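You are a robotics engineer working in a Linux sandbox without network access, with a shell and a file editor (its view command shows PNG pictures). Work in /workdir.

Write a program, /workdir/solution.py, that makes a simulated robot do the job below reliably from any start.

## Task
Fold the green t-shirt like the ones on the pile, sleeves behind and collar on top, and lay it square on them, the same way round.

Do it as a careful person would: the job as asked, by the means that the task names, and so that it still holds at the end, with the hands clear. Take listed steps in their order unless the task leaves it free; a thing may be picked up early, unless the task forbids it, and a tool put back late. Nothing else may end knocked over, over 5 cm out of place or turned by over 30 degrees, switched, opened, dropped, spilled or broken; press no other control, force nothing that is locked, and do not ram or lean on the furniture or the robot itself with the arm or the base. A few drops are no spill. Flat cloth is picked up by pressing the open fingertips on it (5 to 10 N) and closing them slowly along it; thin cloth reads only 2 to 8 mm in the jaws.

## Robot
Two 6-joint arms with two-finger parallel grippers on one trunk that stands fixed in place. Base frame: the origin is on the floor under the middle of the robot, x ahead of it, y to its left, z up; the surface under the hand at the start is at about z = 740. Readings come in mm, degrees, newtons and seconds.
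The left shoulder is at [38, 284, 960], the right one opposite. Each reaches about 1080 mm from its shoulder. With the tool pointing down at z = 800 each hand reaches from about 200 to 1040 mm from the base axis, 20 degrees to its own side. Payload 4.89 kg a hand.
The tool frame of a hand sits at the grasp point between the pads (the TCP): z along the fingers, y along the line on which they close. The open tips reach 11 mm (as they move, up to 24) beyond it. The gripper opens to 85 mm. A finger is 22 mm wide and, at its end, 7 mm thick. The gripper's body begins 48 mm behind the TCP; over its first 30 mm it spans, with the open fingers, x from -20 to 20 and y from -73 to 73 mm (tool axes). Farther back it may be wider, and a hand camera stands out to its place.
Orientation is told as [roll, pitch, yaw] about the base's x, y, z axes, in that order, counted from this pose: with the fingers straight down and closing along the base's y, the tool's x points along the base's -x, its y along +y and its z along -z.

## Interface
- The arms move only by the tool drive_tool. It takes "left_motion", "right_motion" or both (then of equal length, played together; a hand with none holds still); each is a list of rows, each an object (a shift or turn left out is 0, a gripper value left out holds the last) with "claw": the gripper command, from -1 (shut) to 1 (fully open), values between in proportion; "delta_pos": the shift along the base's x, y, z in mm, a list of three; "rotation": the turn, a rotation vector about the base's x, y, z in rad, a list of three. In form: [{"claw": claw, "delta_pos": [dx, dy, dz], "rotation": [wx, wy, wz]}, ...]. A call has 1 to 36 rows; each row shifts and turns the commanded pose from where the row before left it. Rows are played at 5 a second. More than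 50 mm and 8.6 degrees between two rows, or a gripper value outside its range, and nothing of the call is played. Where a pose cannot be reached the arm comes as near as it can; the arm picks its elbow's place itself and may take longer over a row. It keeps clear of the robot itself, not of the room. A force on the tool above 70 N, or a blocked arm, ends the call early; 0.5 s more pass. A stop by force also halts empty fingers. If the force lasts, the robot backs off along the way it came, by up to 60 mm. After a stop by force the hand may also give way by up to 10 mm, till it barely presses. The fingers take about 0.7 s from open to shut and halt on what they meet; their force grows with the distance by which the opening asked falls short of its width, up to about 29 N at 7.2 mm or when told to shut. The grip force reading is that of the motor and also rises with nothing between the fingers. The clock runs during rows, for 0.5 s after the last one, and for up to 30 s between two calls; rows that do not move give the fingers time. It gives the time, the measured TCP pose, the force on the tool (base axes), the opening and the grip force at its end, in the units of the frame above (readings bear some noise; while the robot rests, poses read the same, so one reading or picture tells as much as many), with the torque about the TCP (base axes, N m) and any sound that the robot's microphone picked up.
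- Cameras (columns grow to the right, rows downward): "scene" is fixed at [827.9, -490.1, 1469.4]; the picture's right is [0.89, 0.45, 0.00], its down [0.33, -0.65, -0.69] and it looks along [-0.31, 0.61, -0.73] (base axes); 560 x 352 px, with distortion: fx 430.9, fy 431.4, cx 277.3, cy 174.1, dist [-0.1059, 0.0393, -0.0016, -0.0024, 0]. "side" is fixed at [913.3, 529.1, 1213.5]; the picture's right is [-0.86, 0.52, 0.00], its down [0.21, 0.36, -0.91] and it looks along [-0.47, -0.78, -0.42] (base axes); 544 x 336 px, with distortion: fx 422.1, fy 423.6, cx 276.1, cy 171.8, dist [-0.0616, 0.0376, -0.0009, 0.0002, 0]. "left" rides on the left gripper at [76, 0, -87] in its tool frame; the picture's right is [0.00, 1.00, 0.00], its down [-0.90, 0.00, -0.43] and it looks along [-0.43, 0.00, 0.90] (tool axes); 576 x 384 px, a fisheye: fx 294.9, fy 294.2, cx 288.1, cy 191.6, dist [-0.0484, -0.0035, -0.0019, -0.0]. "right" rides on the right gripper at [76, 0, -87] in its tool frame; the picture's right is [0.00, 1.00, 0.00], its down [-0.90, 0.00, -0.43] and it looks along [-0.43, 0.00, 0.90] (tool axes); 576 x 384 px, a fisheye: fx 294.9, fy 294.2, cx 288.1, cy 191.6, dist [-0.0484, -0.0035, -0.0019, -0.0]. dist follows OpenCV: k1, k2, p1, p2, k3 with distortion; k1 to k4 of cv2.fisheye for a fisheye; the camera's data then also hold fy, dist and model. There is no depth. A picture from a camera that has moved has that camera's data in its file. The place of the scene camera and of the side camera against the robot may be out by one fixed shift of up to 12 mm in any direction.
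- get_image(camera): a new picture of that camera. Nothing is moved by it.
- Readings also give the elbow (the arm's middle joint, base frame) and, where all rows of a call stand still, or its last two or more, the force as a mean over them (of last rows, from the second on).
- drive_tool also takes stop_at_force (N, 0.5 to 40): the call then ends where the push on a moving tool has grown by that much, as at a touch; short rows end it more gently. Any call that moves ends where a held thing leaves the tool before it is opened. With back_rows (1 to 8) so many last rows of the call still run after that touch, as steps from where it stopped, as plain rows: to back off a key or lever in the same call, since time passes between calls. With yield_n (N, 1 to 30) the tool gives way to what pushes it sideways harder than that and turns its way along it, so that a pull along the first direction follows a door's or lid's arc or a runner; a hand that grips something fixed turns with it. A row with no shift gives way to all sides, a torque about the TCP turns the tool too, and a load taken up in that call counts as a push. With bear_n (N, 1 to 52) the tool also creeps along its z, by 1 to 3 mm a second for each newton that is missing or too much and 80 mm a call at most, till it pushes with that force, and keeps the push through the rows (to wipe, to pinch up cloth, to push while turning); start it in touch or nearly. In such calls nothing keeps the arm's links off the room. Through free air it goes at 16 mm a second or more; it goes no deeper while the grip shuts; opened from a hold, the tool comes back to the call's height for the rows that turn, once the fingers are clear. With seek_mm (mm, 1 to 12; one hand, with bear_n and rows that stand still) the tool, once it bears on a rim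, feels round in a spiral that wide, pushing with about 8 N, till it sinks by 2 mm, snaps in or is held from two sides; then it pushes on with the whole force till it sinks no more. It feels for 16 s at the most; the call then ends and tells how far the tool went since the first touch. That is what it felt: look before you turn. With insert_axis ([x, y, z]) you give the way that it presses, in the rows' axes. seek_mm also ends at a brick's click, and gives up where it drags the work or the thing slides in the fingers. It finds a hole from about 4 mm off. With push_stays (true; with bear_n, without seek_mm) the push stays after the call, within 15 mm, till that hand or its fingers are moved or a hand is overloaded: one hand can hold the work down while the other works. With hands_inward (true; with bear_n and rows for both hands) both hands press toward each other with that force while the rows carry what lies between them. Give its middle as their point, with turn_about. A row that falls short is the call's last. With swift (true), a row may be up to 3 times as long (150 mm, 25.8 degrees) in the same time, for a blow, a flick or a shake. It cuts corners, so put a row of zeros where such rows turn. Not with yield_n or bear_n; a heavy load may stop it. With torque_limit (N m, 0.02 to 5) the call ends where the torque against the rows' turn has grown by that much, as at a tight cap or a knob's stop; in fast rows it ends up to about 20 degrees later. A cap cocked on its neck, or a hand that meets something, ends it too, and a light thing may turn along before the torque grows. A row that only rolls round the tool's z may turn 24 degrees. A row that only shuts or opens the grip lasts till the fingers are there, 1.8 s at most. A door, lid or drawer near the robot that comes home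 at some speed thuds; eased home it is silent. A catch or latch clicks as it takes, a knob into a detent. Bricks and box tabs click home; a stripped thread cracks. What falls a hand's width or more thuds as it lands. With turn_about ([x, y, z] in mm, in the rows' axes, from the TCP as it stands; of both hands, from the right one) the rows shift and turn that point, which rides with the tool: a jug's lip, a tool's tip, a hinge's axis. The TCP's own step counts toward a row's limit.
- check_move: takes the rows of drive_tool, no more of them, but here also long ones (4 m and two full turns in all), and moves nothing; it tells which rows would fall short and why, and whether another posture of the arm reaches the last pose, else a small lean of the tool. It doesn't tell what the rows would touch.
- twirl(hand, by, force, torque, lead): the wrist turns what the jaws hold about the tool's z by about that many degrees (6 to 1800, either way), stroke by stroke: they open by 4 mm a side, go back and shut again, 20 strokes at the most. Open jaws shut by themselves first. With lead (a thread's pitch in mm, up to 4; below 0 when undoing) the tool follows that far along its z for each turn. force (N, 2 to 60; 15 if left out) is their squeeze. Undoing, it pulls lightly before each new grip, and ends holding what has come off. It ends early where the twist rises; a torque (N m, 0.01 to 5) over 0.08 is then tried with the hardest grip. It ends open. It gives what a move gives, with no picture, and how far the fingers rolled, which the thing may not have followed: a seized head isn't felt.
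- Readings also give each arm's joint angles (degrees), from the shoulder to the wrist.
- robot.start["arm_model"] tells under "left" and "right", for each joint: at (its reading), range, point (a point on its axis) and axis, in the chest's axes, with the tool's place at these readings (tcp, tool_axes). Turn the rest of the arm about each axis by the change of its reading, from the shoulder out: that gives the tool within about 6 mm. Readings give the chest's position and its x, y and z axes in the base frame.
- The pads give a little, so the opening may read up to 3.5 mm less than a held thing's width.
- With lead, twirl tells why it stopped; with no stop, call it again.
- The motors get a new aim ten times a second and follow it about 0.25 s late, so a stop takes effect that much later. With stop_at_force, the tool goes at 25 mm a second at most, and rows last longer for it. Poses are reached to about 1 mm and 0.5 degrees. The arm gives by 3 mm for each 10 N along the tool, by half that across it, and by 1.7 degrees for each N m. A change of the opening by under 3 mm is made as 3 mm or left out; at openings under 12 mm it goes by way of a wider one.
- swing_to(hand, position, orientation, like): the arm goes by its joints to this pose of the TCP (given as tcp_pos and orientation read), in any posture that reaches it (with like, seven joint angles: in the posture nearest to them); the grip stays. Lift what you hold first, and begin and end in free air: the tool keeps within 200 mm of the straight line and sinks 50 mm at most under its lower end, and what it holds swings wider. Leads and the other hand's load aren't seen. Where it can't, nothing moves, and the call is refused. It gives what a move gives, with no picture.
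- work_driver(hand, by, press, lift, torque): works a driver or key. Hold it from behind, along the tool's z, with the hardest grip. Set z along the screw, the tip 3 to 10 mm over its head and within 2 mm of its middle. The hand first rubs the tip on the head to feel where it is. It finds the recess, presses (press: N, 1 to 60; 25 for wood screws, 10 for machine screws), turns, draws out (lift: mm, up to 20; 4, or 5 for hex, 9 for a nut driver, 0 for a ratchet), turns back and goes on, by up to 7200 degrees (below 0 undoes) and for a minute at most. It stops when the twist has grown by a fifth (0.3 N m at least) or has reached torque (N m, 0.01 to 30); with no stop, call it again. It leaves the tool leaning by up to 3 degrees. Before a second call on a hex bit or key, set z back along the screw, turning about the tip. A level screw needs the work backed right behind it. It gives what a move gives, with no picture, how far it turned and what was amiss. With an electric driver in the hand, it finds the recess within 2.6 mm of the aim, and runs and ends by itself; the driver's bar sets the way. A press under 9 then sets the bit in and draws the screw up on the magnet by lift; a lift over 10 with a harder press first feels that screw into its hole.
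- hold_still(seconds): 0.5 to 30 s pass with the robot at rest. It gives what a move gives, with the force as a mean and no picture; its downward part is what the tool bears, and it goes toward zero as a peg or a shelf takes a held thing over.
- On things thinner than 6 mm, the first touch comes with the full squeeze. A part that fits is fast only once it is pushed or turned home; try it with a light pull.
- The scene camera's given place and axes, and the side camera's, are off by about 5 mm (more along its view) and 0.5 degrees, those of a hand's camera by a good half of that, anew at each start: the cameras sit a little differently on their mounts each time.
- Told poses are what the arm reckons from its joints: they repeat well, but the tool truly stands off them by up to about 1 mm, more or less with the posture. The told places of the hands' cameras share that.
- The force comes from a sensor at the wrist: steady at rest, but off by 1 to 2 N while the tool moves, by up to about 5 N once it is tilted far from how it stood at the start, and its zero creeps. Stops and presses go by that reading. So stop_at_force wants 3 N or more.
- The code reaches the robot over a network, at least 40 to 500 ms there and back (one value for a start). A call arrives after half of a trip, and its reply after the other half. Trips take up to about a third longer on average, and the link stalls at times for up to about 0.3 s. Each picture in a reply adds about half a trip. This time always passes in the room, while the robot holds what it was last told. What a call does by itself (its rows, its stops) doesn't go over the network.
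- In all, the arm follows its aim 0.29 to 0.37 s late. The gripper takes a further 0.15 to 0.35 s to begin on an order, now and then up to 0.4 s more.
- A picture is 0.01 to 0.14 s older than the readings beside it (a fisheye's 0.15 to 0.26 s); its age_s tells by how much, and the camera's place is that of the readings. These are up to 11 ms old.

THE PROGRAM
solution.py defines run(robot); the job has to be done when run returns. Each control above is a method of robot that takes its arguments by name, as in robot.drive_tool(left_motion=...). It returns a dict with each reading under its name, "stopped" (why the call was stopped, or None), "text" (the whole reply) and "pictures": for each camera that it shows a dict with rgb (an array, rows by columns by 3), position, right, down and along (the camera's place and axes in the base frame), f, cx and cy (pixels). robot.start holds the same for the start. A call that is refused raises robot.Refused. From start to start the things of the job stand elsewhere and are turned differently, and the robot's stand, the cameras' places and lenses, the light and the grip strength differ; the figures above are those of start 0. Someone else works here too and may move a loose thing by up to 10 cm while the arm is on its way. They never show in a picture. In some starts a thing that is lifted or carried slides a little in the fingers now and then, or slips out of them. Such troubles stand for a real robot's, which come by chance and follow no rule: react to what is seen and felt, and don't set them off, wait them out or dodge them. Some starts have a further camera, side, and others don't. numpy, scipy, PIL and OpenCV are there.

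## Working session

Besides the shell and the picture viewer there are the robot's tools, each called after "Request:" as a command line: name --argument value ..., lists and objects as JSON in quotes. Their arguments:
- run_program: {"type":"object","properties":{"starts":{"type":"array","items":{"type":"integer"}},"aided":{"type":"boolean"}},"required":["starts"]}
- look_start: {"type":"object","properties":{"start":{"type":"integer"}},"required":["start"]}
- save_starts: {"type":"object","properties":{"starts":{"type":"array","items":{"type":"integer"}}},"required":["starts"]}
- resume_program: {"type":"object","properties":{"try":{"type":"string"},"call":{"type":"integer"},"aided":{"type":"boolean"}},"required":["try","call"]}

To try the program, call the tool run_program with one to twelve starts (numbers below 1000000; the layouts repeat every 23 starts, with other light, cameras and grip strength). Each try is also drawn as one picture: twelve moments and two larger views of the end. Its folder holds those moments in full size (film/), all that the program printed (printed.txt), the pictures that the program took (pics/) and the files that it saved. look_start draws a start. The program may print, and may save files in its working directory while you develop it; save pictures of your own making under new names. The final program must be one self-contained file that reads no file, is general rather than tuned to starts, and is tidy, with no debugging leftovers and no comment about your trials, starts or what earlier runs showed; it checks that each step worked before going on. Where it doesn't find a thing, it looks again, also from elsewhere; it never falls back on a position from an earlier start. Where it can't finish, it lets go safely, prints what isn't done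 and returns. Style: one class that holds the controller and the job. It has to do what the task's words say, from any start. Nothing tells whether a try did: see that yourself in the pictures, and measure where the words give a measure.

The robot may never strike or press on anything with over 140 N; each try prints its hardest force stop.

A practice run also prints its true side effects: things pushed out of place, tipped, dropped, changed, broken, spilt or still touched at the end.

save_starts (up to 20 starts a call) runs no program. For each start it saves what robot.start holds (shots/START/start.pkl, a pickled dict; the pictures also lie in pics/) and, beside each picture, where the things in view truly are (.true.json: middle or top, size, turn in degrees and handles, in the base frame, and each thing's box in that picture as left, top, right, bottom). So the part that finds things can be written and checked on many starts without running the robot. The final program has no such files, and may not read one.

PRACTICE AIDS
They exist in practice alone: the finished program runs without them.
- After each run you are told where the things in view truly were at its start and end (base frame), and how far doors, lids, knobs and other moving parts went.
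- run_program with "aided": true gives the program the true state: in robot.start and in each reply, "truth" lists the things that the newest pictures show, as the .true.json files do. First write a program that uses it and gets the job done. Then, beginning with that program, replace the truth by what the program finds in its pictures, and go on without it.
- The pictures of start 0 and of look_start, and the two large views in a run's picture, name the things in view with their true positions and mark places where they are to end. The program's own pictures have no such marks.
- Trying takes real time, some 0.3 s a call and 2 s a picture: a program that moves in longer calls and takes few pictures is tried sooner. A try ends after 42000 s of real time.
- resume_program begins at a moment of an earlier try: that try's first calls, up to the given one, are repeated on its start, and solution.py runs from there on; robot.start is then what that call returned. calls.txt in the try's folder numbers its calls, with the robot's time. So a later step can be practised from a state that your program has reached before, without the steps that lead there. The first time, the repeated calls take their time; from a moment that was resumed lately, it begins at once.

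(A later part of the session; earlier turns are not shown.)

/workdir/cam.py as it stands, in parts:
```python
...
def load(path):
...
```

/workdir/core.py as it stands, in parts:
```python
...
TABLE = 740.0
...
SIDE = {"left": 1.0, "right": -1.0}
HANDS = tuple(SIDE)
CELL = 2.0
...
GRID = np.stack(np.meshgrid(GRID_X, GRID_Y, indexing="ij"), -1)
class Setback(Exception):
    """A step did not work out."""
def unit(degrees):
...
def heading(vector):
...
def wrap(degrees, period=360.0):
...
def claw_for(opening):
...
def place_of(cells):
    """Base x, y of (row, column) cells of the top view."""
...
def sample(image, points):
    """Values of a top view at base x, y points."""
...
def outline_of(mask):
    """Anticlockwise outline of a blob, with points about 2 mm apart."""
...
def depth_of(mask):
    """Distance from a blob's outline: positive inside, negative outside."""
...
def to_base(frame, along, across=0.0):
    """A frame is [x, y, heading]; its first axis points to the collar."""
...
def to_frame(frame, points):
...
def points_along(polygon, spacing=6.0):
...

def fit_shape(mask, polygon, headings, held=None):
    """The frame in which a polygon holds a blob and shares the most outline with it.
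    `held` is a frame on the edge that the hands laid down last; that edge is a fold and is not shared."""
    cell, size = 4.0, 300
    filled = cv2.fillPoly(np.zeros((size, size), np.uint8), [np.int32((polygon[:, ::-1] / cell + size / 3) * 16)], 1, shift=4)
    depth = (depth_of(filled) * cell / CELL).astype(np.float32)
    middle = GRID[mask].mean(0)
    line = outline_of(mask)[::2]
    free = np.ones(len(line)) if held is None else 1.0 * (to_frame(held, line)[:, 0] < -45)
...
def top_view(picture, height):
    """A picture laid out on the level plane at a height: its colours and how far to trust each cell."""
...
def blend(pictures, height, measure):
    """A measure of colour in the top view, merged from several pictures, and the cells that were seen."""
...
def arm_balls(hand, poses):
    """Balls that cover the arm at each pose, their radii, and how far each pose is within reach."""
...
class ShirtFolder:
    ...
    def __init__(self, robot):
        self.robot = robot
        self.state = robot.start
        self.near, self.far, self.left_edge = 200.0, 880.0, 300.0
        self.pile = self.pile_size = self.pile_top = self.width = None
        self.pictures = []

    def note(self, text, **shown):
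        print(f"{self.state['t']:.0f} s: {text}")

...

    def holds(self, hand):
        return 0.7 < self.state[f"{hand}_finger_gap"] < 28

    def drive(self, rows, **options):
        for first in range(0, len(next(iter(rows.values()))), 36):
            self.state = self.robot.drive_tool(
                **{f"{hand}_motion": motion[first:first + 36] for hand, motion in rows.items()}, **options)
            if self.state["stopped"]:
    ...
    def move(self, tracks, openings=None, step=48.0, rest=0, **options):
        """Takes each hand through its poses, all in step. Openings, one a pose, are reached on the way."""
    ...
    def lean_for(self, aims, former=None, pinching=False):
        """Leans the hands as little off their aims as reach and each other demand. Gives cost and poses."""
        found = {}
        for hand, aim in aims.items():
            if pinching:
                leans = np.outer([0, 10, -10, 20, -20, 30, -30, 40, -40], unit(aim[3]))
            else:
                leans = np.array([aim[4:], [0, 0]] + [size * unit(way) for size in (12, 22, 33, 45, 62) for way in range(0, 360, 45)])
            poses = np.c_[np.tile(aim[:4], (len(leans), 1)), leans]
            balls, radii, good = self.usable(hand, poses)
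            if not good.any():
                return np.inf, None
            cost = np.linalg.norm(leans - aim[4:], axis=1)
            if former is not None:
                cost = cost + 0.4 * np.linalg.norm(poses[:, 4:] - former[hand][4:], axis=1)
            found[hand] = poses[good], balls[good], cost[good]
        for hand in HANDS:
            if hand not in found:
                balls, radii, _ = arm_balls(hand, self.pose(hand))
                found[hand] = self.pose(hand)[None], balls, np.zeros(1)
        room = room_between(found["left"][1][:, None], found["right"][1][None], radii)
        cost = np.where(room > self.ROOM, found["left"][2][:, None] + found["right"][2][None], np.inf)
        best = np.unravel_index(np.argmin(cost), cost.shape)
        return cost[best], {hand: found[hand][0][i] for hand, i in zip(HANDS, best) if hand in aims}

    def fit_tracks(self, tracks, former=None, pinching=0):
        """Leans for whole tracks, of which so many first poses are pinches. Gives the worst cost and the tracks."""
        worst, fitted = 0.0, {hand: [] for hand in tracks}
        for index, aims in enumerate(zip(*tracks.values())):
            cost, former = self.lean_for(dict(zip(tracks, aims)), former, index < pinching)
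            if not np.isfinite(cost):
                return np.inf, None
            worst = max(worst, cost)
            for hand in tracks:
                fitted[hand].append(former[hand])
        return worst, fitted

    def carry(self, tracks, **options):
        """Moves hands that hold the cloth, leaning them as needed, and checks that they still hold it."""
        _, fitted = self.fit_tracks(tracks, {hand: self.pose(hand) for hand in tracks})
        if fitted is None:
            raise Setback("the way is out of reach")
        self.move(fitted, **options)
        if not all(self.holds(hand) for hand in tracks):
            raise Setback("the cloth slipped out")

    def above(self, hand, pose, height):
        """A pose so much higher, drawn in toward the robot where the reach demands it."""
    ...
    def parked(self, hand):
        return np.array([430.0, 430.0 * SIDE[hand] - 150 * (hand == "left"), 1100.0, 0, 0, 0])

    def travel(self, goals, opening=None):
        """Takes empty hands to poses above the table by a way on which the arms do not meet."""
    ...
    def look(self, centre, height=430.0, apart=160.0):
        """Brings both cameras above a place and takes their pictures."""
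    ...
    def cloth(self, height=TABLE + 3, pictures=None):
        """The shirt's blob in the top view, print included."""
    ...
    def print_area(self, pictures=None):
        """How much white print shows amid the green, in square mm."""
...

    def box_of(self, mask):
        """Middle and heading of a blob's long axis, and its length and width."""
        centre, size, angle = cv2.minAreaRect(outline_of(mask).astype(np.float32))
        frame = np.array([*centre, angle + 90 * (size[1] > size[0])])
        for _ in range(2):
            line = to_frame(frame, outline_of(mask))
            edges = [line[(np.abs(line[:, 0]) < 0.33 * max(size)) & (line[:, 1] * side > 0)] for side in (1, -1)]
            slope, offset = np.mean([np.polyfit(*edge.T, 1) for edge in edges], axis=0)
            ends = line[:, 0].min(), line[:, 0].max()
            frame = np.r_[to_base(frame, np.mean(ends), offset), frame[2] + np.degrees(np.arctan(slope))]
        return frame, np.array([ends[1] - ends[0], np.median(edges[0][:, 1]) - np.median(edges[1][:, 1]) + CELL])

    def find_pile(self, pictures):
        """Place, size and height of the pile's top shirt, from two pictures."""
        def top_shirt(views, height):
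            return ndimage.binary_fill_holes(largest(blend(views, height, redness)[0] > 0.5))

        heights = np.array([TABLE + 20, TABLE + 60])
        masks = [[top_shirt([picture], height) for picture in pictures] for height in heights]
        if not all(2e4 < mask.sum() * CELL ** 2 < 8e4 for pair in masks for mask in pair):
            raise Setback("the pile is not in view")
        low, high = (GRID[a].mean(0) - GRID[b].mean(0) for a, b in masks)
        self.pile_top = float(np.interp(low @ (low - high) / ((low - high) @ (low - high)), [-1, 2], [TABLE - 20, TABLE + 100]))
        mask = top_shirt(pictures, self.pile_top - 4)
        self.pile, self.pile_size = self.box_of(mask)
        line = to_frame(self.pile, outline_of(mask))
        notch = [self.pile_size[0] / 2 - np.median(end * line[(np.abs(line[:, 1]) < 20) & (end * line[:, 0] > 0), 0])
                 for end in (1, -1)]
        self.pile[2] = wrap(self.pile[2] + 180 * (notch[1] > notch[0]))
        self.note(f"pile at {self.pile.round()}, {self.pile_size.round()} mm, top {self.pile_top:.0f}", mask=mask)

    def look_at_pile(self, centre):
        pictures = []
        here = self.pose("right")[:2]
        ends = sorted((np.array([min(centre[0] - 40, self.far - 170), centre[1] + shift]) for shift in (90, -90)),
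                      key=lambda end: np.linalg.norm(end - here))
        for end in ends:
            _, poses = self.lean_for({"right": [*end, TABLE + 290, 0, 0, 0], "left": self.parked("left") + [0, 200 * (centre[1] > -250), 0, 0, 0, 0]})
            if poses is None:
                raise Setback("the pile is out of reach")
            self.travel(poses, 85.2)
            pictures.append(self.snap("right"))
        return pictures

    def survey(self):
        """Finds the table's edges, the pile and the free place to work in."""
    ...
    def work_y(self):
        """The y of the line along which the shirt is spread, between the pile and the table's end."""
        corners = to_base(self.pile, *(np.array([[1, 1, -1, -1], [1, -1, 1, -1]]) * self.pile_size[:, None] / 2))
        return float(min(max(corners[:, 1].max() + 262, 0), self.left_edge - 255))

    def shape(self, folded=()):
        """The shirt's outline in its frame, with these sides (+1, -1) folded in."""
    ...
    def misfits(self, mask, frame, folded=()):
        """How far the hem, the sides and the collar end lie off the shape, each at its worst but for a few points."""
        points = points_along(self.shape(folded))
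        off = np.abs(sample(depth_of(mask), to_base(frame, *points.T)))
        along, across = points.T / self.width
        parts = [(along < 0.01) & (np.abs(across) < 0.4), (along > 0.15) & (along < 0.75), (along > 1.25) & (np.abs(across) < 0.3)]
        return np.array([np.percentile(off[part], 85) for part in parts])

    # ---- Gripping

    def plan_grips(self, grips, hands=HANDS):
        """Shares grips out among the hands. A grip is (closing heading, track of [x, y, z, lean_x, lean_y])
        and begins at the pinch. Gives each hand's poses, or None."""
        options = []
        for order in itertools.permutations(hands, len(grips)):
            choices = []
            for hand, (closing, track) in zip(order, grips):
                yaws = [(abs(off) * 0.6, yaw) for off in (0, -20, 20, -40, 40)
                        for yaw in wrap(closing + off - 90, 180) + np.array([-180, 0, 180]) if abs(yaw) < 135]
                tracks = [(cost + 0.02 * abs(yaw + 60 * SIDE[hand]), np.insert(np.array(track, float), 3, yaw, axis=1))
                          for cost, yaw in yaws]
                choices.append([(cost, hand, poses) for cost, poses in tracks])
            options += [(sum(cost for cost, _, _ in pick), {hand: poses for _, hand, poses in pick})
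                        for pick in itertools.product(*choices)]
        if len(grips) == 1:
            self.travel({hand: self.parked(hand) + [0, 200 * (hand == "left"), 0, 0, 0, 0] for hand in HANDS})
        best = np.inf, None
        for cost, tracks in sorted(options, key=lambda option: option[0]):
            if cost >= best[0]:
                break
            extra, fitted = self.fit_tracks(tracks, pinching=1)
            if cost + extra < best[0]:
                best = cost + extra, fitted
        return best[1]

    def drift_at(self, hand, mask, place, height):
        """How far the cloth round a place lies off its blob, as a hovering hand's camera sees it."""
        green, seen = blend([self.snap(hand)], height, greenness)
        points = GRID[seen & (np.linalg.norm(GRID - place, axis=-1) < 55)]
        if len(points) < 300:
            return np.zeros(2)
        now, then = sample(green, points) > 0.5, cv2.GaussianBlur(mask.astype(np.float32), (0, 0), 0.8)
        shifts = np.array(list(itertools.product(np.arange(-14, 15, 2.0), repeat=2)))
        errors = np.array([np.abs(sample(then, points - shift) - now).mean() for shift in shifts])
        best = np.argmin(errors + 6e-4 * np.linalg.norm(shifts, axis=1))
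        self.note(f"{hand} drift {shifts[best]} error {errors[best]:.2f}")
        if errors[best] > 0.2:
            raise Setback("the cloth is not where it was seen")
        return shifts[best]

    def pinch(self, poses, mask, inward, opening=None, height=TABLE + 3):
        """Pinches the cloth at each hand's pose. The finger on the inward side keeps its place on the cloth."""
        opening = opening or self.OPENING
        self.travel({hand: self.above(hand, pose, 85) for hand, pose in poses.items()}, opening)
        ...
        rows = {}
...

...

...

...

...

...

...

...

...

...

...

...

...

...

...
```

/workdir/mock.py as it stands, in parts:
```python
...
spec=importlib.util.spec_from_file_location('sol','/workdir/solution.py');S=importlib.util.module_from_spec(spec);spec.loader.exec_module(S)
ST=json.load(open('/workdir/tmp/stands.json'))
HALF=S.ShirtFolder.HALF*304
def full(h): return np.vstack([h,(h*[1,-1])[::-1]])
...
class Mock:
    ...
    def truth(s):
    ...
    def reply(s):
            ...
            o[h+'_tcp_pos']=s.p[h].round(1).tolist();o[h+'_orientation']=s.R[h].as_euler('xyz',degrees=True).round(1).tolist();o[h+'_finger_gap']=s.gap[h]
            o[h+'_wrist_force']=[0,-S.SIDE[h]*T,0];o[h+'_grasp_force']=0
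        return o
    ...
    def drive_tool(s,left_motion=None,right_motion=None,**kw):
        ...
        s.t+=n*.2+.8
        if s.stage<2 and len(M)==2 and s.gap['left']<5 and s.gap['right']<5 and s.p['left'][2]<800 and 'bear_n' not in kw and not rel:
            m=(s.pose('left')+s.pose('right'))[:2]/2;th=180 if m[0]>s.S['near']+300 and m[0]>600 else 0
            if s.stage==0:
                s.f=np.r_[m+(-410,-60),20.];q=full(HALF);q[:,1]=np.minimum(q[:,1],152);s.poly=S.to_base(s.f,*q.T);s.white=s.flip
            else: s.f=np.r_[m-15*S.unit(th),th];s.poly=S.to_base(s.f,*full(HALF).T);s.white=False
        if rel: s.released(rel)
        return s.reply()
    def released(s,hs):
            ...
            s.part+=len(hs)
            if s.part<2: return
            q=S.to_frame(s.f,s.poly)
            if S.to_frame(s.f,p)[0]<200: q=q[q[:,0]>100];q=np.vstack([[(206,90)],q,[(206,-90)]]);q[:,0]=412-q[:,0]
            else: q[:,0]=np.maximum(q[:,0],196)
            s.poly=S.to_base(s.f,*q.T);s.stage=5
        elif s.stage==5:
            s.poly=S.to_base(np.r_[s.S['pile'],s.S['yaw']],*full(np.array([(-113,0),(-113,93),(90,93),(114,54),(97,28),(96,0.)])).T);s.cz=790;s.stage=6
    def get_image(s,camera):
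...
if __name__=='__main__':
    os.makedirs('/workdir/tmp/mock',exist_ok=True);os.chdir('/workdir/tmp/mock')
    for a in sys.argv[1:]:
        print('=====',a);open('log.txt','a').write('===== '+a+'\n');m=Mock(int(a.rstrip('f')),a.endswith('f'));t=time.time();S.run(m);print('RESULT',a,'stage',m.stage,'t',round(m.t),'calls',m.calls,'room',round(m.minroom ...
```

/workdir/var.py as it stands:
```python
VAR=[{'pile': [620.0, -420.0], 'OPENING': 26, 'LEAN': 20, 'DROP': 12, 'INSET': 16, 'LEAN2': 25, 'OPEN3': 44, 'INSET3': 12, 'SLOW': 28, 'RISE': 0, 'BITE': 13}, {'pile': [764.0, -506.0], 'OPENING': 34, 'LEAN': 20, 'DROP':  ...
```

View /workdir/tmp/a.jpg

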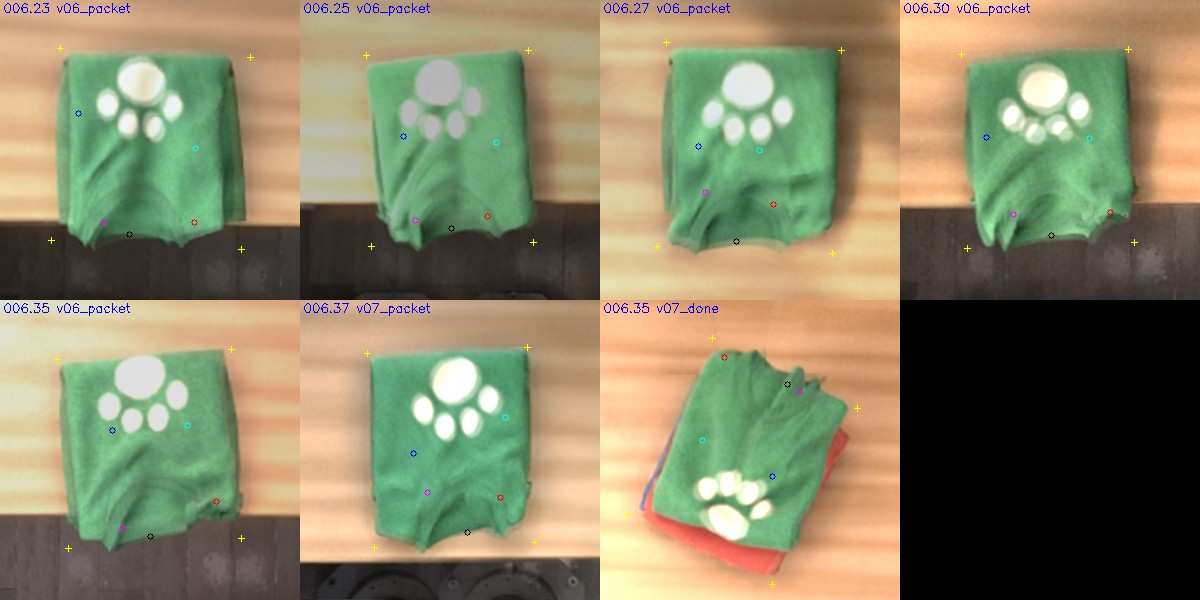

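```bash
cd /workdir; python3 - <<'E'
s=open('core.py').read()

# --- small changes in motion part
s=s.replace('''        self.pictures = []

    def note(''','''        self.pictures = []
        self.gripping = []

    def note(''')
s=s.replace('''    def holds(self, hand):
        return 0.7 < self.state[f"{hand}_finger_gap"] < 28
''','''    def holds(self, hand):
        return hand in self.gripping and 0.7 < self.state[f"{hand}_finger_gap"] < 28

    def check_grips(self):
        if not all(self.holds(hand) for hand in self.gripping):
            raise Setback("a hand has no cloth in it")
''')
s=s.replace('''                balls, radii, _ = arm_balls(hand, self.pose(hand))
                found[hand] = self.pose(hand)[None], balls, np.zeros(1)''','''                balls, radii, _ = arm_balls(hand, self.parked(hand))
                found[hand] = None, balls, np.zeros(1)''')
s=s.replace('''        """Leans the hands as little off their aims as reach and each other demand. Gives cost and poses."""''',
'''        """Leans the hands as little off their aims as reach and each other demand. Gives cost and poses.
        A hand without an aim is taken to be parked."""''')
s=s.replace('''    def fit_tracks(self, tracks, former=None, pinching=0):
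        """Leans for whole tracks, of which so many first poses are pinches. Gives the worst cost and the tracks."""''','''    def fit_tracks(self, tracks, former=None, limit=np.inf):
        """Leans for whole tracks, which begin with a pinch unless they follow on former poses.
        Gives the worst cost and the tracks."""''')
s=s.replace('''        for index, aims in enumerate(zip(*tracks.values())):
            cost, former = self.lean_for(dict(zip(tracks, aims)), former, index < pinching)
            if not np.isfinite(cost):''','''        for aims in zip(*tracks.values()):
            cost, former = self.lean_for(dict(zip(tracks, aims)), former, former is None)
            if cost >= limit:''')
s=s.replace('''        self.move(fitted, **options)
        if not all(self.holds(hand) for hand in tracks):
            raise Setback("the cloth slipped out")
''','''        self.move(fitted, **options)
        self.check_grips()
''')
s=s.replace('''        return np.array([430.0, 430.0 * SIDE[hand] - 150 * (hand == "left"), 1100.0, 0, 0, 0])''',
'''        return np.array([430.0, max(480.0, self.left_edge - 90) if hand == "left" else -430.0, 1100.0, 0, 0, 0])''')
s=s.replace('''"left": self.parked("left") + [0, 200 * (centre[1] > -250), 0, 0, 0, 0]})''','''"left": self.parked("left")})''')

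# --- boxes
a=s.index('    def box_of(self, mask):');b=s.index('    def find_pile(')
s=s[:a]+s[b:]
s=s.replace('''def fit_shape(''','''def hull_of(mask):
    corners = cv2.convexHull(np.argwhere(mask)[:, ::-1].astype(np.int32))
    return cv2.fillConvexPoly(np.zeros(mask.shape, np.uint8), corners, 1).astype(bool)


def box_of(mask, way):
    """A frame in the middle of a four-sided blob, along its sides that head roughly this way, and its size."""
    frame, outline = np.r_[GRID[mask].mean(0), way], outline_of(mask)
    for _ in range(3):
        line = to_frame(frame, outline)
        ends = np.percentile(line[:, 0], [2, 98])
        middle = line[np.abs(line[:, 0] - ends.mean()) < 0.33 * np.ptp(ends)]
        edges = [middle[side * (middle[:, 1] - middle[:, 1].mean()) > 0] for side in (1, -1)]
        slopes, offsets = np.transpose([np.polyfit(*edge.T, 1) for edge in edges])
        frame = np.r_[to_base(frame, ends.mean(), offsets.mean()), frame[2] + np.degrees(np.arctan(slopes.mean()))]
    return frame, np.array([np.ptp(ends), np.ptp(offsets)]) + CELL


def corners_of(frame, size):
    return to_base(frame, *(np.array([[1, 1, -1, -1], [1, -1, -1, 1]]) * np.reshape(size, (2, 1)) / 2))


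def fit_shape(''',1)
s=s.replace('''        self.pile_top = float(np.interp(low @ (low - high) / ((low - high) @ (low - high)), [-1, 2], [TABLE - 20, TABLE + 100]))
        mask = top_shirt(pictures, self.pile_top - 4)
        self.pile, self.pile_size = self.box_of(mask)
''','''        rim = float(np.interp(low @ (low - high) / ((low - high) @ (low - high)), [-1, 2], [TABLE - 20, TABLE + 100]))
        self.pile_top = rim + 10
        mask = top_shirt(pictures, rim - 4)
        _, sides, way = cv2.minAreaRect(outline_of(mask).astype(np.float32))
        self.pile, self.pile_size = box_of(mask, way + 90 * (sides[1] > sides[0]))
''')
s=s.replace('''        corners = to_base(self.pile, *(np.array([[1, 1, -1, -1], [1, -1, 1, -1]]) * self.pile_size[:, None] / 2))
        return float(min(max(corners[:, 1].max() + 262, 0), self.left_edge - 255))
''','''        return float(min(max(self.pile_edge() + 262, 0), self.left_edge - 255))

    def pile_edge(self):
        return float(corners_of(self.pile, self.pile_size)[:, 1].max())

    def floor_at(self, place):
        """The height of what lies under the cloth within a finger's reach of a place."""
        return self.pile_top if (np.abs(to_frame(self.pile, place)) < self.pile_size / 2 + 32).all() else TABLE
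''')
a=s.index('    # ---- Gripping')
s=s[:a]+'''    # ---- Gripping

    def plan_grips(self, choices, limit=np.inf):
        """Picks the easiest of several choices, each a cost and a grip for each hand that takes part. A grip is a
        closing heading and a track that begins at the pinch, with yaws counted from there. Gives the tracks or None."""
        options = []
        for cost, grips in choices:
            ways = [[(0.6 * abs(off) + 0.02 * abs(yaw + 60 * SIDE[hand]), np.array(track, float) + [0, 0, 0, yaw, 0, 0])
                     for off in (0, -20, 20, -40, 40) for yaw in wrap(closing + off - 90, 180) + np.array([-180, 0, 180])
                     if abs(yaw) < 165] for hand, (closing, track) in grips.items()]
            options += [(cost + sum(extra for extra, _ in pick), dict(zip(grips, (track for _, track in pick))))
                        for pick in itertools.product(*ways)]
        best = None
        for cost, tracks in sorted(options, key=lambda option: option[0]):
            if cost >= limit:
                break
            extra, fitted = self.fit_tracks(tracks, limit=limit - cost)
            if fitted is not None:
                limit, best = cost + extra, fitted
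        return best

    def drift_at(self, hand, place, height):
        """How far the cloth round a place lies off where the last look showed it, as a hovering hand sees it."""
        green, seen = blend([self.snap(hand)], height, greenness)
        points = GRID[seen & (np.linalg.norm(GRID - place, axis=-1) < 55)]
        if len(points) < 300:
            return np.zeros(2)
        now = sample(green, points) > 0.5
        then = cv2.GaussianBlur(np.float32(blend(self.pictures, height, greenness)[0] > 0.5), (0, 0), 0.8)
        shifts = np.array(list(itertools.product(np.arange(-14, 15, 2.0), repeat=2)))
        errors = np.array([np.abs(sample(then, points - shift) - now).mean() for shift in shifts])
        best = np.argmin(errors + 6e-4 * np.linalg.norm(shifts, axis=1))
        self.note(f"{hand} drift {shifts[best]} error {errors[best]:.2f}")
        if errors[best] > 0.2:
            raise Setback("the cloth is not where it was seen")
        return shifts[best]

    def pinch(self, plan, inward, opening, height):
        """Pinches cloth of a height where the tracks begin. The finger on the inward side keeps its place."""
        poses = {hand: track[0] for hand, track in plan.items()}
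        self.travel({hand: self.above(hand, poses[hand], 85) if hand in poses else self.parked(hand) for hand in HANDS}, opening)
        poses = {hand: pose + [*self.drift_at(hand, pose[:2], pose[2] + height), 0, 0, 0, 0] for hand, pose in poses.items()}
        self.move({hand: [pose + [0, 0, 6 if pose[2] == TABLE else 14, 0, 0, 0]] for hand, pose in poses.items()}, step=30)
        rows = {}
        for hand, pose in poses.items():
            closing = unit(pose[3] + 90)
            slide = closing * np.copysign(opening / 2 / 6, closing @ inward[hand])
            rows[hand] = [{"delta_pos": [0, 0, -0.1]}] * (3 if all(pose[2] == TABLE for pose in poses.values()) else 8)
            rows[hand] += [{"claw": claw_for(gap), "delta_pos": [*slide, 0.2]} for gap in np.linspace(opening, 0, 7)[1:]]
            rows[hand] += [{"delta_pos": [0, 0, 0.1]}] * 2
        self.gripping = list(poses)
        self.drive(rows, bear_n=self.PRESS)
        self.note("pinched " + ", ".join(f"{self.state[hand + '_finger_gap']} mm at {self.pose(hand).round()}" for hand in poses))
        self.check_grips()

    def let_go(self, hands, opening=22.0):
        """Opens a little and lifts the hands."""
        self.before_release(hands)
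        poses = {hand: self.pose(hand) for hand in hands}
        self.gripping = [hand for hand in self.gripping if hand not in hands]
        self.drive({hand: [{"claw": claw_for(opening)}] for hand in hands})
        self.move({hand: [self.above(hand, pose, height) for height in (30, 90)] for hand, pose in poses.items()}, step=30)

    def before_release(self, hands):
        pass

    def inside(self, mask, place, depth):
        """The point nearest to a place that lies so deep in a blob."""
        points = GRID[depth_of(mask) >= depth]
        return points[np.argmin(np.linalg.norm(points - place, axis=1))]

    # ---- Unfolding

    # The way of the hands as they lay a hanging shirt out: how far before the end, and how high.
    LAY = [(425, 470), (425, 405), (365, 320), (255, 190), (135, 80), (45, 30), (0, 12)]
    BITE, WIDE, HEM_BITE, HEM_OPEN = 13.0, 40.0, 12.0, 30.0

    def tension(self):
        line = self.pose("left")[:3] - self.pose("right")[:3]
        pull = np.array(self.state["right_wrist_force"]) - np.array(self.state["left_wrist_force"])
        return float(pull @ line / np.linalg.norm(line) / 2)

    def pick_grips(self, mask, frame, shun_hem):
        """Two places to hang the shirt from: the hem's corners if they show, else other ends of its outline.
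        Also tells whether they are the hem's, of which the first is on the frame's left."""
        depth = depth_of(mask)
        shared = np.abs(sample(depth, to_base(frame, *points_along(self.shape()).T))) < 12
        self.note(f"shared {shared.mean():.2f}")
        if shared.mean() > 0.3 and mask.sum() * CELL ** 2 > 0.75 * self.width ** 2:
            pairs = [((self.HEM, 1), (self.HEM, -1))] + [
                ((one, side), (other, side * turn)) for one, other, turn in (
                    (self.CUFF, self.NECK, -1), (self.CUFF, self.CUFF, -1), (self.CUFF, self.HEM, 1), (self.CUFF, self.NECK, 1))
                for side in (1, -1)]
            for pair in pairs[shun_hem:]:
                marks = np.array([to_base(frame, *(self.HALF[mark] * [1, side] * self.width)) for mark, side in pair])
                hem = pair is pairs[0]
                if (np.abs(sample(depth, marks)) < (55 if hem else 35)).all():
                    return [self.inside(mask, mark, self.HEM_BITE if hem else self.BITE) for mark in marks], hem
        rim = place_of(cv2.convexHull(np.argwhere(depth >= self.BITE).astype(np.int32))[:, 0])
        chords = np.linalg.norm(rim[:, None] - rim[None], axis=-1)
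        return list(rim[list(np.unravel_index(np.argmax(chords), chords.shape))]), False

    def pair_tracks(self, stops, span):
        """Tracks of two hands a span apart. A stop is their middle, their height and the heading from right to left."""
        return {hand: np.array([[*(middle + SIDE[hand] * span / 2 * unit(line)), TABLE + z, line, 0, 0]
                                for middle, z, line in stops]) for hand in HANDS}

    def lay_stops(self, end, line):
        """The stops of a lay that ends in a frame, after a first one at which the shirt is drawn taut."""
        drop = 0 if end[2] == 0 else 45
        hang = to_base(end, -295.0)
        hang[0] = min(hang[0], 600)
        return [(hang, 490 - drop, line)] + [(to_base(end, -run), z - drop * z / 470, line) for run, z in self.LAY]

    def cross_lay(self, line):
        """Where a lay along the table ends best, so that the hands can swap the corners that trail."""
        near_hand = "left" if line else "right"
        costs = {}
        for y in np.arange(self.left_edge - 40, min(self.pile_edge() + 400, self.left_edge - 41), -40):
            end = np.array([max(self.near + 45, 350) + 145, y, 90])
            cost, _ = self.fit_tracks(self.pair_tracks([(middle, z, line) for middle, z, _ in self.lay_stops(end, line)[2::5]], 290),
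                                      {hand: np.zeros(6) for hand in HANDS})
            corner = [end[0] + 165, y - (300 if line else 360), TABLE, 45 * SIDE[near_hand], 0, 0]
            costs[tuple(end)] = cost + self.lean_for({near_hand: corner})[0] + 0.02 * abs(y - self.work_y() - 200)
        return np.array(min(costs, key=costs.get))

    def plan_lay(self, places, owners, lays):
        """Plans to take places in one of these orders of hands and to lay them out in one of these ways."""
        choices = []
        for order, (end, line) in itertools.product(owners, lays):
            held = dict(zip(order, places))
            first = wrap(heading(held["left"] - held["right"]) - 90) + 90
            if abs(first - 90) > 125:
                continue
            stops = self.lay_stops(end, line)
            middle, span = np.mean(places, axis=0), np.linalg.norm(places[0] - places[1])
            rising = [(middle + part * (stops[0][0] - middle), 150 + part * (stops[0][1] - 150), first + part * (line - first))
                      for part in (0.25, 0.5, 0.75, 1)]
            parts = [self.pair_tracks([(middle, 0, first), (middle, 150, first)], span),
                     self.pair_tracks(rising, np.clip(span - 25, 200, 260)), self.pair_tracks(stops[2::5], 295)]
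            tracks = {hand: np.vstack([part[hand] for part in parts]) - [0, 0, 0, first, 0, 0] for hand in HANDS}
            for hand, track in tracks.items():
                track[0, 2] = self.floor_at(held[hand])
            choices.append((0.1 * abs(line - first), {hand: (first + 90, tracks[hand]) for hand in HANDS}))
        return self.plan_grips(choices)

    def spread(self, mask, places, hem, face_up, height):
        """Lifts the shirt by two places, draws it taut and lays it out. Hem corners that the hands can take the
        right way round are laid ahead, which leaves the shirt face down with the collar near. Else it is laid along
        the table, where either hand can take either corner next. Gives the frame in which the lay ended."""
        lays = [(np.array([max(self.near + 30, 340) + 425, self.work_y(), 0]), 90)]
        plan = self.plan_lay(places, [HANDS if face_up else HANDS[::-1]], lays) if hem else None
        if plan is None:
            lays = [(self.cross_lay(line), line) for line in (180, 0)]
            plan = self.plan_lay(places, [HANDS, HANDS[::-1]], lays)
        if plan is None:
            raise Setback("the shirt is out of reach")
        ends = {hand: track[-1] for hand, track in plan.items()}
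        end, line = min(lays, key=lambda lay: abs(wrap(lay[1] - heading(ends["left"] - ends["right"]))))
        stops = self.lay_stops(end, line)
        self.note(f"lay ends at {end.round()} line {line}")

        def tracks(stops, span):
            return {hand: track + [0, 0, 0, ends[hand][3] - line, 0, 0] for hand, track in self.pair_tracks(stops, span).items()}

        inward = {hand: GRID[mask].mean(0) - track[0][:2] for hand, track in plan.items()}
        self.pinch(plan, inward, self.HEM_OPEN if hem else self.WIDE, height)
        self.move({hand: track[1:-2] for hand, track in plan.items()}, rest=3)
        self.check_grips()
        span = np.linalg.norm(self.pose("left")[:2] - self.pose("right")[:2])
        slack, pull = self.tension(), 0.0
        while span < 480 and pull < 1.3:
            span += 18 if pull > 0.4 or hem else 26
            self.carry(tracks(stops[:1], span), rest=2)
            pull = self.tension() - slack
            self.note(f"span {span:.0f} tension {pull:.2f} slack {slack:.2f}")
        self.before_release([])
        self.carry(tracks(stops[1:], span - min(4 + 3 * pull, 16)), step=42)
        self.let_go(HANDS)
        return end

    # ---- Folding

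    BULGE, INSET, LEAN, DROP, NARROW, OPEN1 = 8.0, 16.0, 40.0, 16.0, 7.0, 26.0
    LEAN2, OPEN2, APART, OVER, SIDE2, END2 = 35.0, 34.0, 4.0, 20.0, 22.0, 22.0
    OPEN3, INSET3, SLOW, SHORT, EDGE, HANG, FLIP, ONE, LIMIT = 44.0, 8.0, 26.0, 14.0, -90, False, False, False, 50.0

    def turn_over(self, places, way, line, lean, drop, opening, height, apart=0.0):
        """Pinches places and lays them over a line (a point on it), in the direction of a unit vector.
        Tells whether they could be reached."""
        grips = []
        for place in places:
            held = place + way * opening / 2
            arm = (line - held) @ way
            outward = place - np.mean(places, axis=0)
            held = held + apart * outward / max(np.linalg.norm(outward), 1)
            track = [[*place, TABLE, 0, 0, 0]]
            for part, rise in ((0.25, 0.45), (0.8, 0.8), (1.3, 0.65), (1.75, 0.3)):
                track.append([*(held + way * arm * part), TABLE + max(rise * arm, 4) + drop * part / 2, 0, *(way * lean * part / 2)])
            track.append([*(held + way * (2 * arm - self.BULGE)), TABLE + drop, 0, *(way * lean)])
            grips.append((heading(way), track))
        plan = self.plan_grips([(0, dict(zip(order, grips))) for order in itertools.permutations(HANDS, len(grips))])
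        if plan is None:
            return False
        self.pinch(plan, {hand: way for hand in plan}, opening, height)
        self.move({hand: track[1:] for hand, track in plan.items()}, step=32, rest=1)
        self.check_grips()
        self.let_go(list(plan))
        return True

    def fold_side(self, mask, frame, side):
        line = to_frame(frame, outline_of(mask))
        hem = np.median(line[(np.abs(line[:, 1] - side * 90) < 30) & (line[:, 0] < 100), 0])
        edge = line[(np.abs(line[:, 0] - hem - 33) < 12) & (line[:, 1] * side > 0)]
        sleeve = line[line[:, 0] > 0.95 * self.width]
        reach = (sleeve[:, 1] * side).max()
        outer = sleeve[sleeve[:, 1] * side > reach - 25].mean(0)
        places = [to_base(frame, hem + 28.0, np.median(edge[:, 1]) - side * self.INSET),
                  self.inside(mask, to_base(frame, outer[0], outer[1] - side * 8), 16)]
        half = self.pile_size[1] / 2 - self.NARROW
        fold = -side * unit(frame[2] + 90), to_base(frame, 0.0, side * half), self.LEAN, self.DROP, self.OPEN1, 4
        if not (self.turn_over(places, *fold) or all(self.turn_over([place], *fold) for place in places[::-1])):
            raise Setback("the fold is out of reach")

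    def fold_half(self, mask, frame):
        """Folds the collar's half onto the hem's. Gives roughly the frame of the folded shirt."""
        line = to_frame(frame, outline_of(mask))
        top = line[:, 0].max()
        crease = top - self.pile_size[0] - (-6 if self.FLIP else self.OVER)
        way = -1 if self.FLIP else 1
        places = []
        for side in (1, -1):
            end = line[way * line[:, 0] > (way * line[:, 0]).max() - 110]
            across = side * (np.percentile(side * end[:, 1], 90) - self.SIDE2)
            places.append(to_base(frame, way * ((way * end[np.abs(end[:, 1] - across) < 6, 0]).max() - self.END2), across))
        fold = -way * unit(frame[2]), to_base(frame, crease), self.LEAN2, 24.0, self.OPEN2, 8, self.APART
        if not (self.turn_over(places, *fold) or self.turn_over([np.mean(places, axis=0)], *fold)):
            raise Setback("the fold is out of reach")
        return np.r_[to_base(frame, crease - way * self.pile_size[0] / 2), wrap(frame[2] + 180 * (not self.FLIP))]

    # ---- Stacking

    def lay_on_pile(self, frame, size):
        """Takes the folded shirt by the corners of one edge and draws it onto the pile."""
        depth, breadth = size if self.EDGE % 180 == 0 else size[::-1]
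        edge = np.r_[frame[:2], frame[2] + self.EDGE]
        turn = wrap(self.pile[2] - frame[2] - 180 * self.FLIP)
        goal = np.r_[self.pile[:2], self.pile[2] + self.EDGE]
        reach = depth / 2 - self.INSET3 - self.OPEN3 / 2
        start, end = to_base(edge, reach), to_base(goal, reach + self.SHORT)
        length, top = reach + depth / 2, self.pile_top
        diagonal = corners_of(self.pile, self.pile_size)[1] - self.pile[:2]
        for short in range(0, 200, 20):
            offset = -short * diagonal / np.linalg.norm(diagonal)

            def before(run):
                return end + offset - run * unit(goal[2])

            if self.HANG:
                stops = [(start - 30 * unit(edge[2]), TABLE + 90, 0), (start - 110 * unit(edge[2]), top + length + 35, 0),
                         (before(length + 25), top + length + 35, turn), (before(length + 15), top + length - 10, turn),
                         (before(0.7 * length), top + 0.55 * length, turn), (before(0.35 * length), top + 0.25 * length, turn)]
            else:
                stops = [(start + 0.04 * (end - start), TABLE + 30, 0), (start + 0.2 * (before(100) - start), top + 30, 0.15 * turn),
                         (before(100), top + 36, turn)]
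            stops += [(before(15), top + 20, turn), (before(0), top + 14, turn)]
            grips = []
            for across in [0.0] if self.ONE else np.array([1, -1]) * (breadth / 2 - 26):
                track = [[*to_base(edge, depth / 2 - self.INSET3, across), TABLE, 0, 0, 0]]
                track += [[*(middle + across * unit(edge[2] + 90 + yaw)), z, yaw, 0, 0] for middle, z, yaw in stops]
                grips.append((edge[2], track))
            orders = [("right",)] if self.ONE else [HANDS, HANDS[::-1]]
            plan = self.plan_grips([(0, dict(zip(order, grips))) for order in orders], self.LIMIT + 0.1 * short)
            if plan is not None:
                break
        else:
            raise Setback("the pile is out of reach")
        self.note(f"carry short {short} ends " + str({hand: track[-1].round().tolist() for hand, track in plan.items()}))
        self.pinch(plan, {hand: -unit(edge[2]) for hand in plan}, self.OPEN3, 16)
        self.move({hand: track[1:4] for hand, track in plan.items()}, step=self.SLOW, rest=2 * self.HANG)
        self.before_release([])
        self.move({hand: track[4:] for hand, track in plan.items()}, step=self.SLOW, rest=1)
        self.check_grips()
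        if short:
            self.let_go(["left"], 32.0)
            self.move({"right": [plan["right"][-1] - [*offset, 0, 0, 0, 0]]}, step=18, rest=1)
        self.let_go(list(self.gripping), 32.0)
'''
open('core.py','w').write(s)
E
cat > dev.py <<'E'


import time, json, traceback
class Dev(ShirtFolder):
    def __init__(s, robot):
        super().__init__(robot); s.t0=time.time(); s.k=0; s.truth={t['name']:t for t in robot.start.get('truth',[])}
    def note(s,text,mask=None,**kw):
        open('log.txt','a').write(f"[{s.state['t']:.0f}s w{time.time()-s.t0:.0f}] {text}\n")
    def snap(s,hand):
        r=s.robot.get_image(camera=hand)
        for t in r.get('truth',[]) or []: s.truth[t['name']]=t
        return {**r['pictures'][hand],'opening':s.state[f'{hand}_finger_gap']}
    def extra(s,*cams):
        for c in cams:
            if c in s.robot.start['pictures']: s.robot.get_image(camera=c)
    def before_release(s,hands):
        s.note('gaps %s %s'%(s.state['left_finger_gap'],s.state['right_finger_gap']))
        s.extra('scene','side')
    def dump(s,tag,mask,pts=(),h=TABLE+3,pictures=None):
        pictures=pictures or s.pictures
        views=[top_view(p,h) for p in pictures];w=sum(t for _,t in views)
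        im=(sum(c*t[...,None] for c,t in views)/np.maximum(w,1e-12)[...,None]).astype('u1')
        s.k+=1;g=s.truth.get('green t-shirt',{})
        np.savez_compressed(f'v{s.k:02d}_{tag}.npz',im=im,mask=mask,pts=np.array(pts),truth=json.dumps(s.truth),table=[s.near,s.far,s.left_edge],pile=np.r_[s.pile,s.pile_size,s.pile_top])
        s.note(f"view {s.k} {tag} area {mask.sum()*4/1e3:.0f} T {g.get('own_corners')} neck {g.get('neck')} top {g.get('top_z')} open {g.get('lies_open')}")
    def job(s):
        s.survey()
        s.note('true pile %s'%s.truth.get('folded red t-shirt'))
        v=min(VAR,key=lambda v:abs(v['pile'][0]-s.pile[0])+abs(v['pile'][1]-s.pile[1]));s.note(str(v));s.__dict__.update({k:x for k,x in v.items() if k!='pile'})
        c=GRID[s.cloth(TABLE+25)].mean(0);h=12;ok=False;held=None;final=False
        for attempt in range(5):
            s.look(c,330 if attempt==0 else 430,130 if attempt==0 else 160);mask=s.cloth(TABLE+h)
            frame=fit_shape(mask,s.shape(),range(0,360,6),held);mis=s.misfits(mask,frame);pr=s.print_area();places,hem=s.pick_grips(mask,frame,final)
            s.dump('u',mask,list(places)+list(to_base(frame,*s.shape().T)),TABLE+h);s.note(f'fit {frame.round()} mis {mis.round()} print {pr:.0f} hem {hem}')
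            if pr<600 and (mis<[30,18,22]).all() and abs(wrap(frame[2]-180))<15: ok=True;break
            if attempt==4: break
            try: end=s.spread(mask,places,hem,pr>600,h);h=3;c=to_base(end,-200.);final=bool(end[2]==0);held=None if hem else end
            except Setback as e:
                s.note('SETBACK %s | %s'%(e,s.state['stopped']));s.let_go(HANDS,40);c=(s.pose('left')+s.pose('right'))[:2]/2
        if not ok: return
        folded=()
        for side in (1,-1):
            s.fold_side(mask,frame,side);folded+=(side,)
            s.look(to_base(frame,220.),400,130);mask=s.cloth(TABLE+8)
            frame=fit_shape(mask,s.shape(folded),frame[2]+np.arange(-12,13,3));s.dump('side',mask,to_base(frame,*s.shape(folded).T),TABLE+8)
            s.note(f'fit {frame.round()} mis {s.misfits(mask,frame,folded).round()}')
        pf=s.fold_half(mask,frame)
        s.stack(pf)
    def stack(s,pf):
        pics=s.look_at_pile(s.pile[:2]);s.find_pile(pics)
        s.look(pf[:2],330,110);mask=hull_of(s.cloth(TABLE+16))
        pf,size=box_of(mask,pf[2]);s.dump('packet',mask,corners_of(pf,size),TABLE+16);s.note(f'packet {pf.round()} {size.round()}')
        s.extra('scene','side')
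        s.lay_on_pile(pf,size)
        pics=s.look_at_pile(s.pile[:2]);h=s.pile_top+12;mask=hull_of(s.cloth(h,pics));s.dump('done',mask,corners_of(s.pile,s.pile_size+11),h,pics)
        f,size=box_of(mask,s.pile[2]);line=to_frame(s.pile,outline_of(mask))
        s.note(f'final off {to_frame(s.pile,f[:2]).round()} turn {f[2]-s.pile[2]:.1f} size {size.round()} extent {line.min(0).round()} {line.max(0).round()}');s.note('true pile %s'%s.truth.get('folded red t-shirt'))
        s.extra('scene','side')
def run(robot):
    d=Dev(robot)
    try: d.job()
    except Exception as e:
        d.note(traceback.format_exc()+d.state['text']);print('EXC',str(e)[:100])
E
python3 - <<'E'
import json
ST=json.load(open('/workdir/tmp/stands.json'))
a=dict();b=dict(HANG=True);c=dict(HANG=True,EDGE=180);d=dict(HANG=True,EDGE=180,FLIP=True);e=dict(HANG=True,EDGE=0,FLIP=True,INSET3=24.,OPEN3=44.);f=dict(ONE=True)
V={2:{**a},6:{**a,'APART':8.},0:{**a,'OPEN2':26.,'OPEN3':34.},9:{**a,'APART':0.,'LEAN2':55.},3:{**b},17:{**b,'APART':8.,'OPEN2':26.},4:d,21:{**d,'OPEN3':34.},11:e,1:{**c,'END2':16.,'SIDE2':16.},20:e,14:{**f,'LEAN2':55.}}
open('/workdir/var.py','w').write('\nVAR='+repr([{'pile':ST[str(k)]['pile'],**v} for k,v in V.items()])+'\n')
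E
python3 - <<'E'
s=open('/workdir/mock.py').read()
a=s.index("        if s.stage<2 and len(M)==2");b=s.index("        if rel: s.released(rel)")
s=s[:a]+'''        if s.stage<2 and len(M)==2 and s.gap['left']<5 and s.gap['right']<5 and s.p['left'][2]<800 and 'bear_n' not in kw and not rel:
            L,R=s.pose('left')[:2],s.pose('right')[:2];m=(L+R)/2;line=S.heading(L-R)
            if abs(S.wrap(line-90))>45:
                k=1 if abs(line)>90 else -1;s.f=np.r_[S.to_base(np.r_[m,90],-330,-15*k),90+20*k];q=S.to_base(s.f,*full(HALF).T);q[:,1]=np.minimum(q[:,1],m[1]+10);s.poly=q;s.white=(k<0)!=s.flip;s.stage=0
            else: s.f=np.r_[m+(15,0),180];s.poly=S.to_base(s.f,*full(HALF).T);s.white=False;s.stage=1
'''+s[b:]
s=s.replace("if s.part<2: return","if s.part<2 and len(hs)<2: return")
s=s.replace("if S.to_frame(s.f,p)[0]<200: q=q[q[:,0]>100];q=np.vstack([[(206,90)],q,[(206,-90)]]);q[:,0]=412-q[:,0]","if S.to_frame(s.f,p)[0]<200: q=q[q[:,0]>100];q=np.vstack([[(203,90)],q,[(203,-90)]]);q[:,0]=406-q[:,0]")
s=s.replace("        elif s.stage==5:\n","        elif s.stage==5 and 'right' in hs:\n")
open('/workdir/mock.py','w').write(s)
E
cat core.py dev.py var.py > solution.py; rm -f tmp/mock/log.txt; (python3 mock.py 2 6 0 9 3 17 > tmp/m1.txt 2>&1 &) ; sleep 1; python3 mock.py 4 21 11 1 20 14 > tmp/m2.txt 2>&1; sleep 20; cat tmp/m1.txt tmp/m2.txt
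```

```text
===== 2
RESULT 2 stage 6 t 191 calls 69 room 21 slack -3 cpu 27
===== 6
EXC the pile is out of reach
RESULT 6 stage 5 t 153 calls 57 room 24 slack 0 cpu 28
===== 0
RESULT 0 stage 6 t 189 calls 69 room 21 slack -7 cpu 28
===== 9
   !! room 3 [881. 396. 841.   0.   0.   0.] [395. 396. 841.   0.   0.   0.]
RESULT 9 stage 6 t 189 calls 69 room 3 slack -9 cpu 25
===== 3
   !! room 1 [929. 404. 841.   0. -12.   0.] [413. 404. 841. -20.   0.   0.]
RESULT 3 stage 6 t 189 calls 69 room 1 slack 0 cpu 19
===== 17
RESULT 17 stage 6 t 187 calls 66 room 26 slack 1 cpu 19
===== 4
RESULT 4 stage 6 t 182 calls 66 room 22 slack 2 cpu 19
===== 21
RESULT 21 stage 6 t 181 calls 66 room 26 slack 1 cpu 18
===== 11
RESULT 11 stage 6 t 182 calls 66 room 22 slack 4 cpu 20
===== 1
RESULT 1 stage 6 t 184 calls 66 room 22 slack 1 cpu 25
===== 20
RESULT 20 stage 6 t 197 calls 72 room 14 slack 0 cpu 24
===== 14
RESULT 14 stage 6 t 177 calls 66 room 25 slack 9 cpu 23
```

```bash
cd /workdir; python3 - <<'E'
s=open('mock.py').read()
s=s.replace("o[h+'_wrist_force']=[0,-S.SIDE[h]*T,0]","o[h+'_wrist_force']=(-S.SIDE[h]*T*(s.p['left']-s.p['right'])/d).tolist()")
s=s.replace("os.makedirs('/workdir/tmp/mock',exist_ok=True);os.chdir('/workdir/tmp/mock')\n    for a in sys.argv[1:]:\n","import shutil\n    for a in sys.argv[1:]:\n        D='/workdir/tmp/mock/'+a;shutil.rmtree(D,True);os.makedirs(D);os.chdir(D)\n")
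s=s.replace("print('=====',a);open('log.txt','a').write('===== '+a+'\\n');","")
open('mock.py','w').write(s)
E
cat > mockall.sh <<'E'
#!/bin/bash
# mockall.sh layouts... : runs the mock on two cores
printf '%s\n' "$@" | OMP_NUM_THREADS=1 OPENBLAS_NUM_THREADS=1 xargs -P 2 -n 1 python3 /workdir/mock.py 2>&1
E
chmod +x mockall.sh; rm -rf tmp/mock; ./mockall.sh 2 6 0 9 3 17 4 21 11 1 20 14; for n in 2 6 0 9 3 17 4 21 11 1 20 14; do echo "== $n"; grep -hE "lay ends|carry short|SETB" tmp/mock/$n/log.txt | cut -d']' -f2- | tr '\n' ' ' | sed 's/\.0//g; s/lay ends at//g; s/  */ /g'; echo; done; grep -h pinched tmp/mock/{2,3,20}/log.txt | cut -d']' -f2- | sed 's/3 mm at//g; s/  */ /g'
```

```text
RESULT 2 stage 6 t 178 calls 61 room 21 slack -3 cpu 28
EXC the pile is out of reach
RESULT 6 stage 5 t 141 calls 49 room 23 slack 0 cpu 29
RESULT 0 stage 6 t 174 calls 61 room 21 slack 0 cpu 30
RESULT 9 stage 6 t 177 calls 61 room 7 slack -9 cpu 30
RESULT 17 stage 6 t 175 calls 58 room 26 slack 1 cpu 22
   !! room 4 [936. 196. 846.  -0.   0.  40.] [631. 264. 846.  -0.  -9.   8.]
RESULT 3 stage 6 t 175 calls 61 room 4 slack 0 cpu 29
RESULT 4 stage 6 t 170 calls 58 room 36 slack 2 cpu 22
RESULT 21 stage 6 t 170 calls 58 room 30 slack 13 cpu 22
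RESULT 11 stage 6 t 170 calls 58 room 27 slack 11 cpu 23
RESULT 1 stage 6 t 172 calls 58 room 22 slack 1 cpu 26
RESULT 20 stage 6 t 183 calls 64 room 14 slack 0 cpu 29
RESULT 14 stage 6 t 165 calls 58 room 27 slack 14 cpu 31
== 2
 [638. 180. 90.] line 180 [903. 0. 0.] line 90 carry short 100 ends {'right': [763, -518, 802, -15, 0, 0], 'left': [608, -477, 802, -15, -32, 32]} 
== 6
 [686. 172. 90.] line 180 [951. 0. 0.] line 90 
== 0
 [642. 228. 90.] line 180 [907. 0. 0.] line 90 carry short 40 ends {'right': [677, -468, 802, 7, 0, 0], 'left': [516, -488, 802, 7, -23, 23]} 
== 9
 [638. 396. 90.] line 0 [903. 104. 0.] line 90 carry short 40 ends {'right': [843, -308, 802, 30, 0, 0], 'left': [703, -389, 802, 30, -23, 23]} 
== 3
 [686. 404. 90.] line 0 [951. 245. 0.] line 90 carry short 20 ends {'left': [912, -167, 802, 7, -23, 23], 'right': [681, -195, 802, 7, 0, 0]} 
== 17
 [502. 224. 90.] line 180 [767. 12. 0.] line 90 carry short 0 ends {'left': [598, -410, 802, 25, 0, 33], 'right': [453, -478, 802, 25, 0, 0]} 
== 4
 [495. 248. 90.] line 180 [765. 14. 0.] line 90 carry short 0 ends {'left': [404, -273, 802, -96, 0, 0], 'right': [390, -402, 802, 84, 0, 0]} 
== 21
 [495. 228. 90.] line 180 [765. 42. 0.] line 90 carry short 0 ends {'left': [442, -266, 802, -84, 0, 0], 'right': [455, -395, 802, 96, 0, 0]} 
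== 11
 [495. 248. 90.] line 180 [765. 35. 0.] line 90 carry short 0 ends {'right': [434, -419, 802, -103, -0, -22], 'left': [464, -291, 802, -103, 0, 0]} 
== 1
 [590. 232. 90.] line 180 [855. 67. 0.] line 90 carry short 0 ends {'right': [479, -350, 802, 76, 0, 0], 'left': [511, -223, 802, -104, 0, 0]} 
== 20
 [495. 548. 90.] line 0 [765. 395. 0.] line 90 carry short 0 ends {'right': [683, -23, 802, 105, 0, 0], 'left': [649, 103, 802, -75, 0, 0]} 
== 14
 [495. 200. 90.] line 180 [765. 0. 0.] line 90 carry short 0 ends {'right': [502, -616, 802, 23, 0, 0]} 
 pinched [691. -7. 747. -57. 0. 0.], [ 817. -199. 747. -57. 0. 0.]
 pinched [773. -76. 747. 20. 0. 0.], [ 513. -172. 747. 20. 0. 0.]
 pinched [ 890. -123. 747. 0. -30. 0.], [ 592. -189. 747. 0. 0. 0.]
 pinched [886. 123. 747. 0. -30. 0.], [594. 187. 747. 0. 0. 0.]
 pinched [552. -70. 747. 90. -0. -10.], [552. 66. 747. 90. 0. 10.]
 pinched [899. -61. 747. 0. 0. 0.], [733. -59. 747. 0. -20. -0.]
 pinched [683. 325. 747. 122. 0. 0.], [804. 136. 747. 102. 6. -29.]
 pinched [549. 148. 747. -20. 0. 0.], [811. 54. 747. -20. 0. 0.]
 pinched [936. 123. 747. -0. -10. 0.], [640. 57. 747. -0. 0. 0.]
 pinched [932. 367. 747. 0. 0. 0.], [646. 434. 747. 40. -31. -26.]
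 pinched [601. 246. 747. -90. 0. 0.]
 pinched [931. 183. 747. -0. -10. 0.], [689. 183. 747. -0. -20. 0.]
 pinched [507. 483. 747. 122. 0. 0.], [633. 289. 747. 122. 11. -17.]
 pinched [359. 292. 747. -20. 0. 0.], [619. 196. 747. -20. 0. 0.]
 pinched [750. 273. 747. 0. 0. 0.], [456. 207. 747. 0. 0. 0.]
 pinched [454. 583. 747. 0. 0. 0.]
 pinched [748. 517. 747. 0. 0. 0.]
 pinched [738. 323. 747. 90. -0. -40.], [739. 465. 747. -90. 0. 0.]
 pinched [405. 323. 747. 90. 0. -10.], [404. 464. 747. -90. 0. 0.]
```

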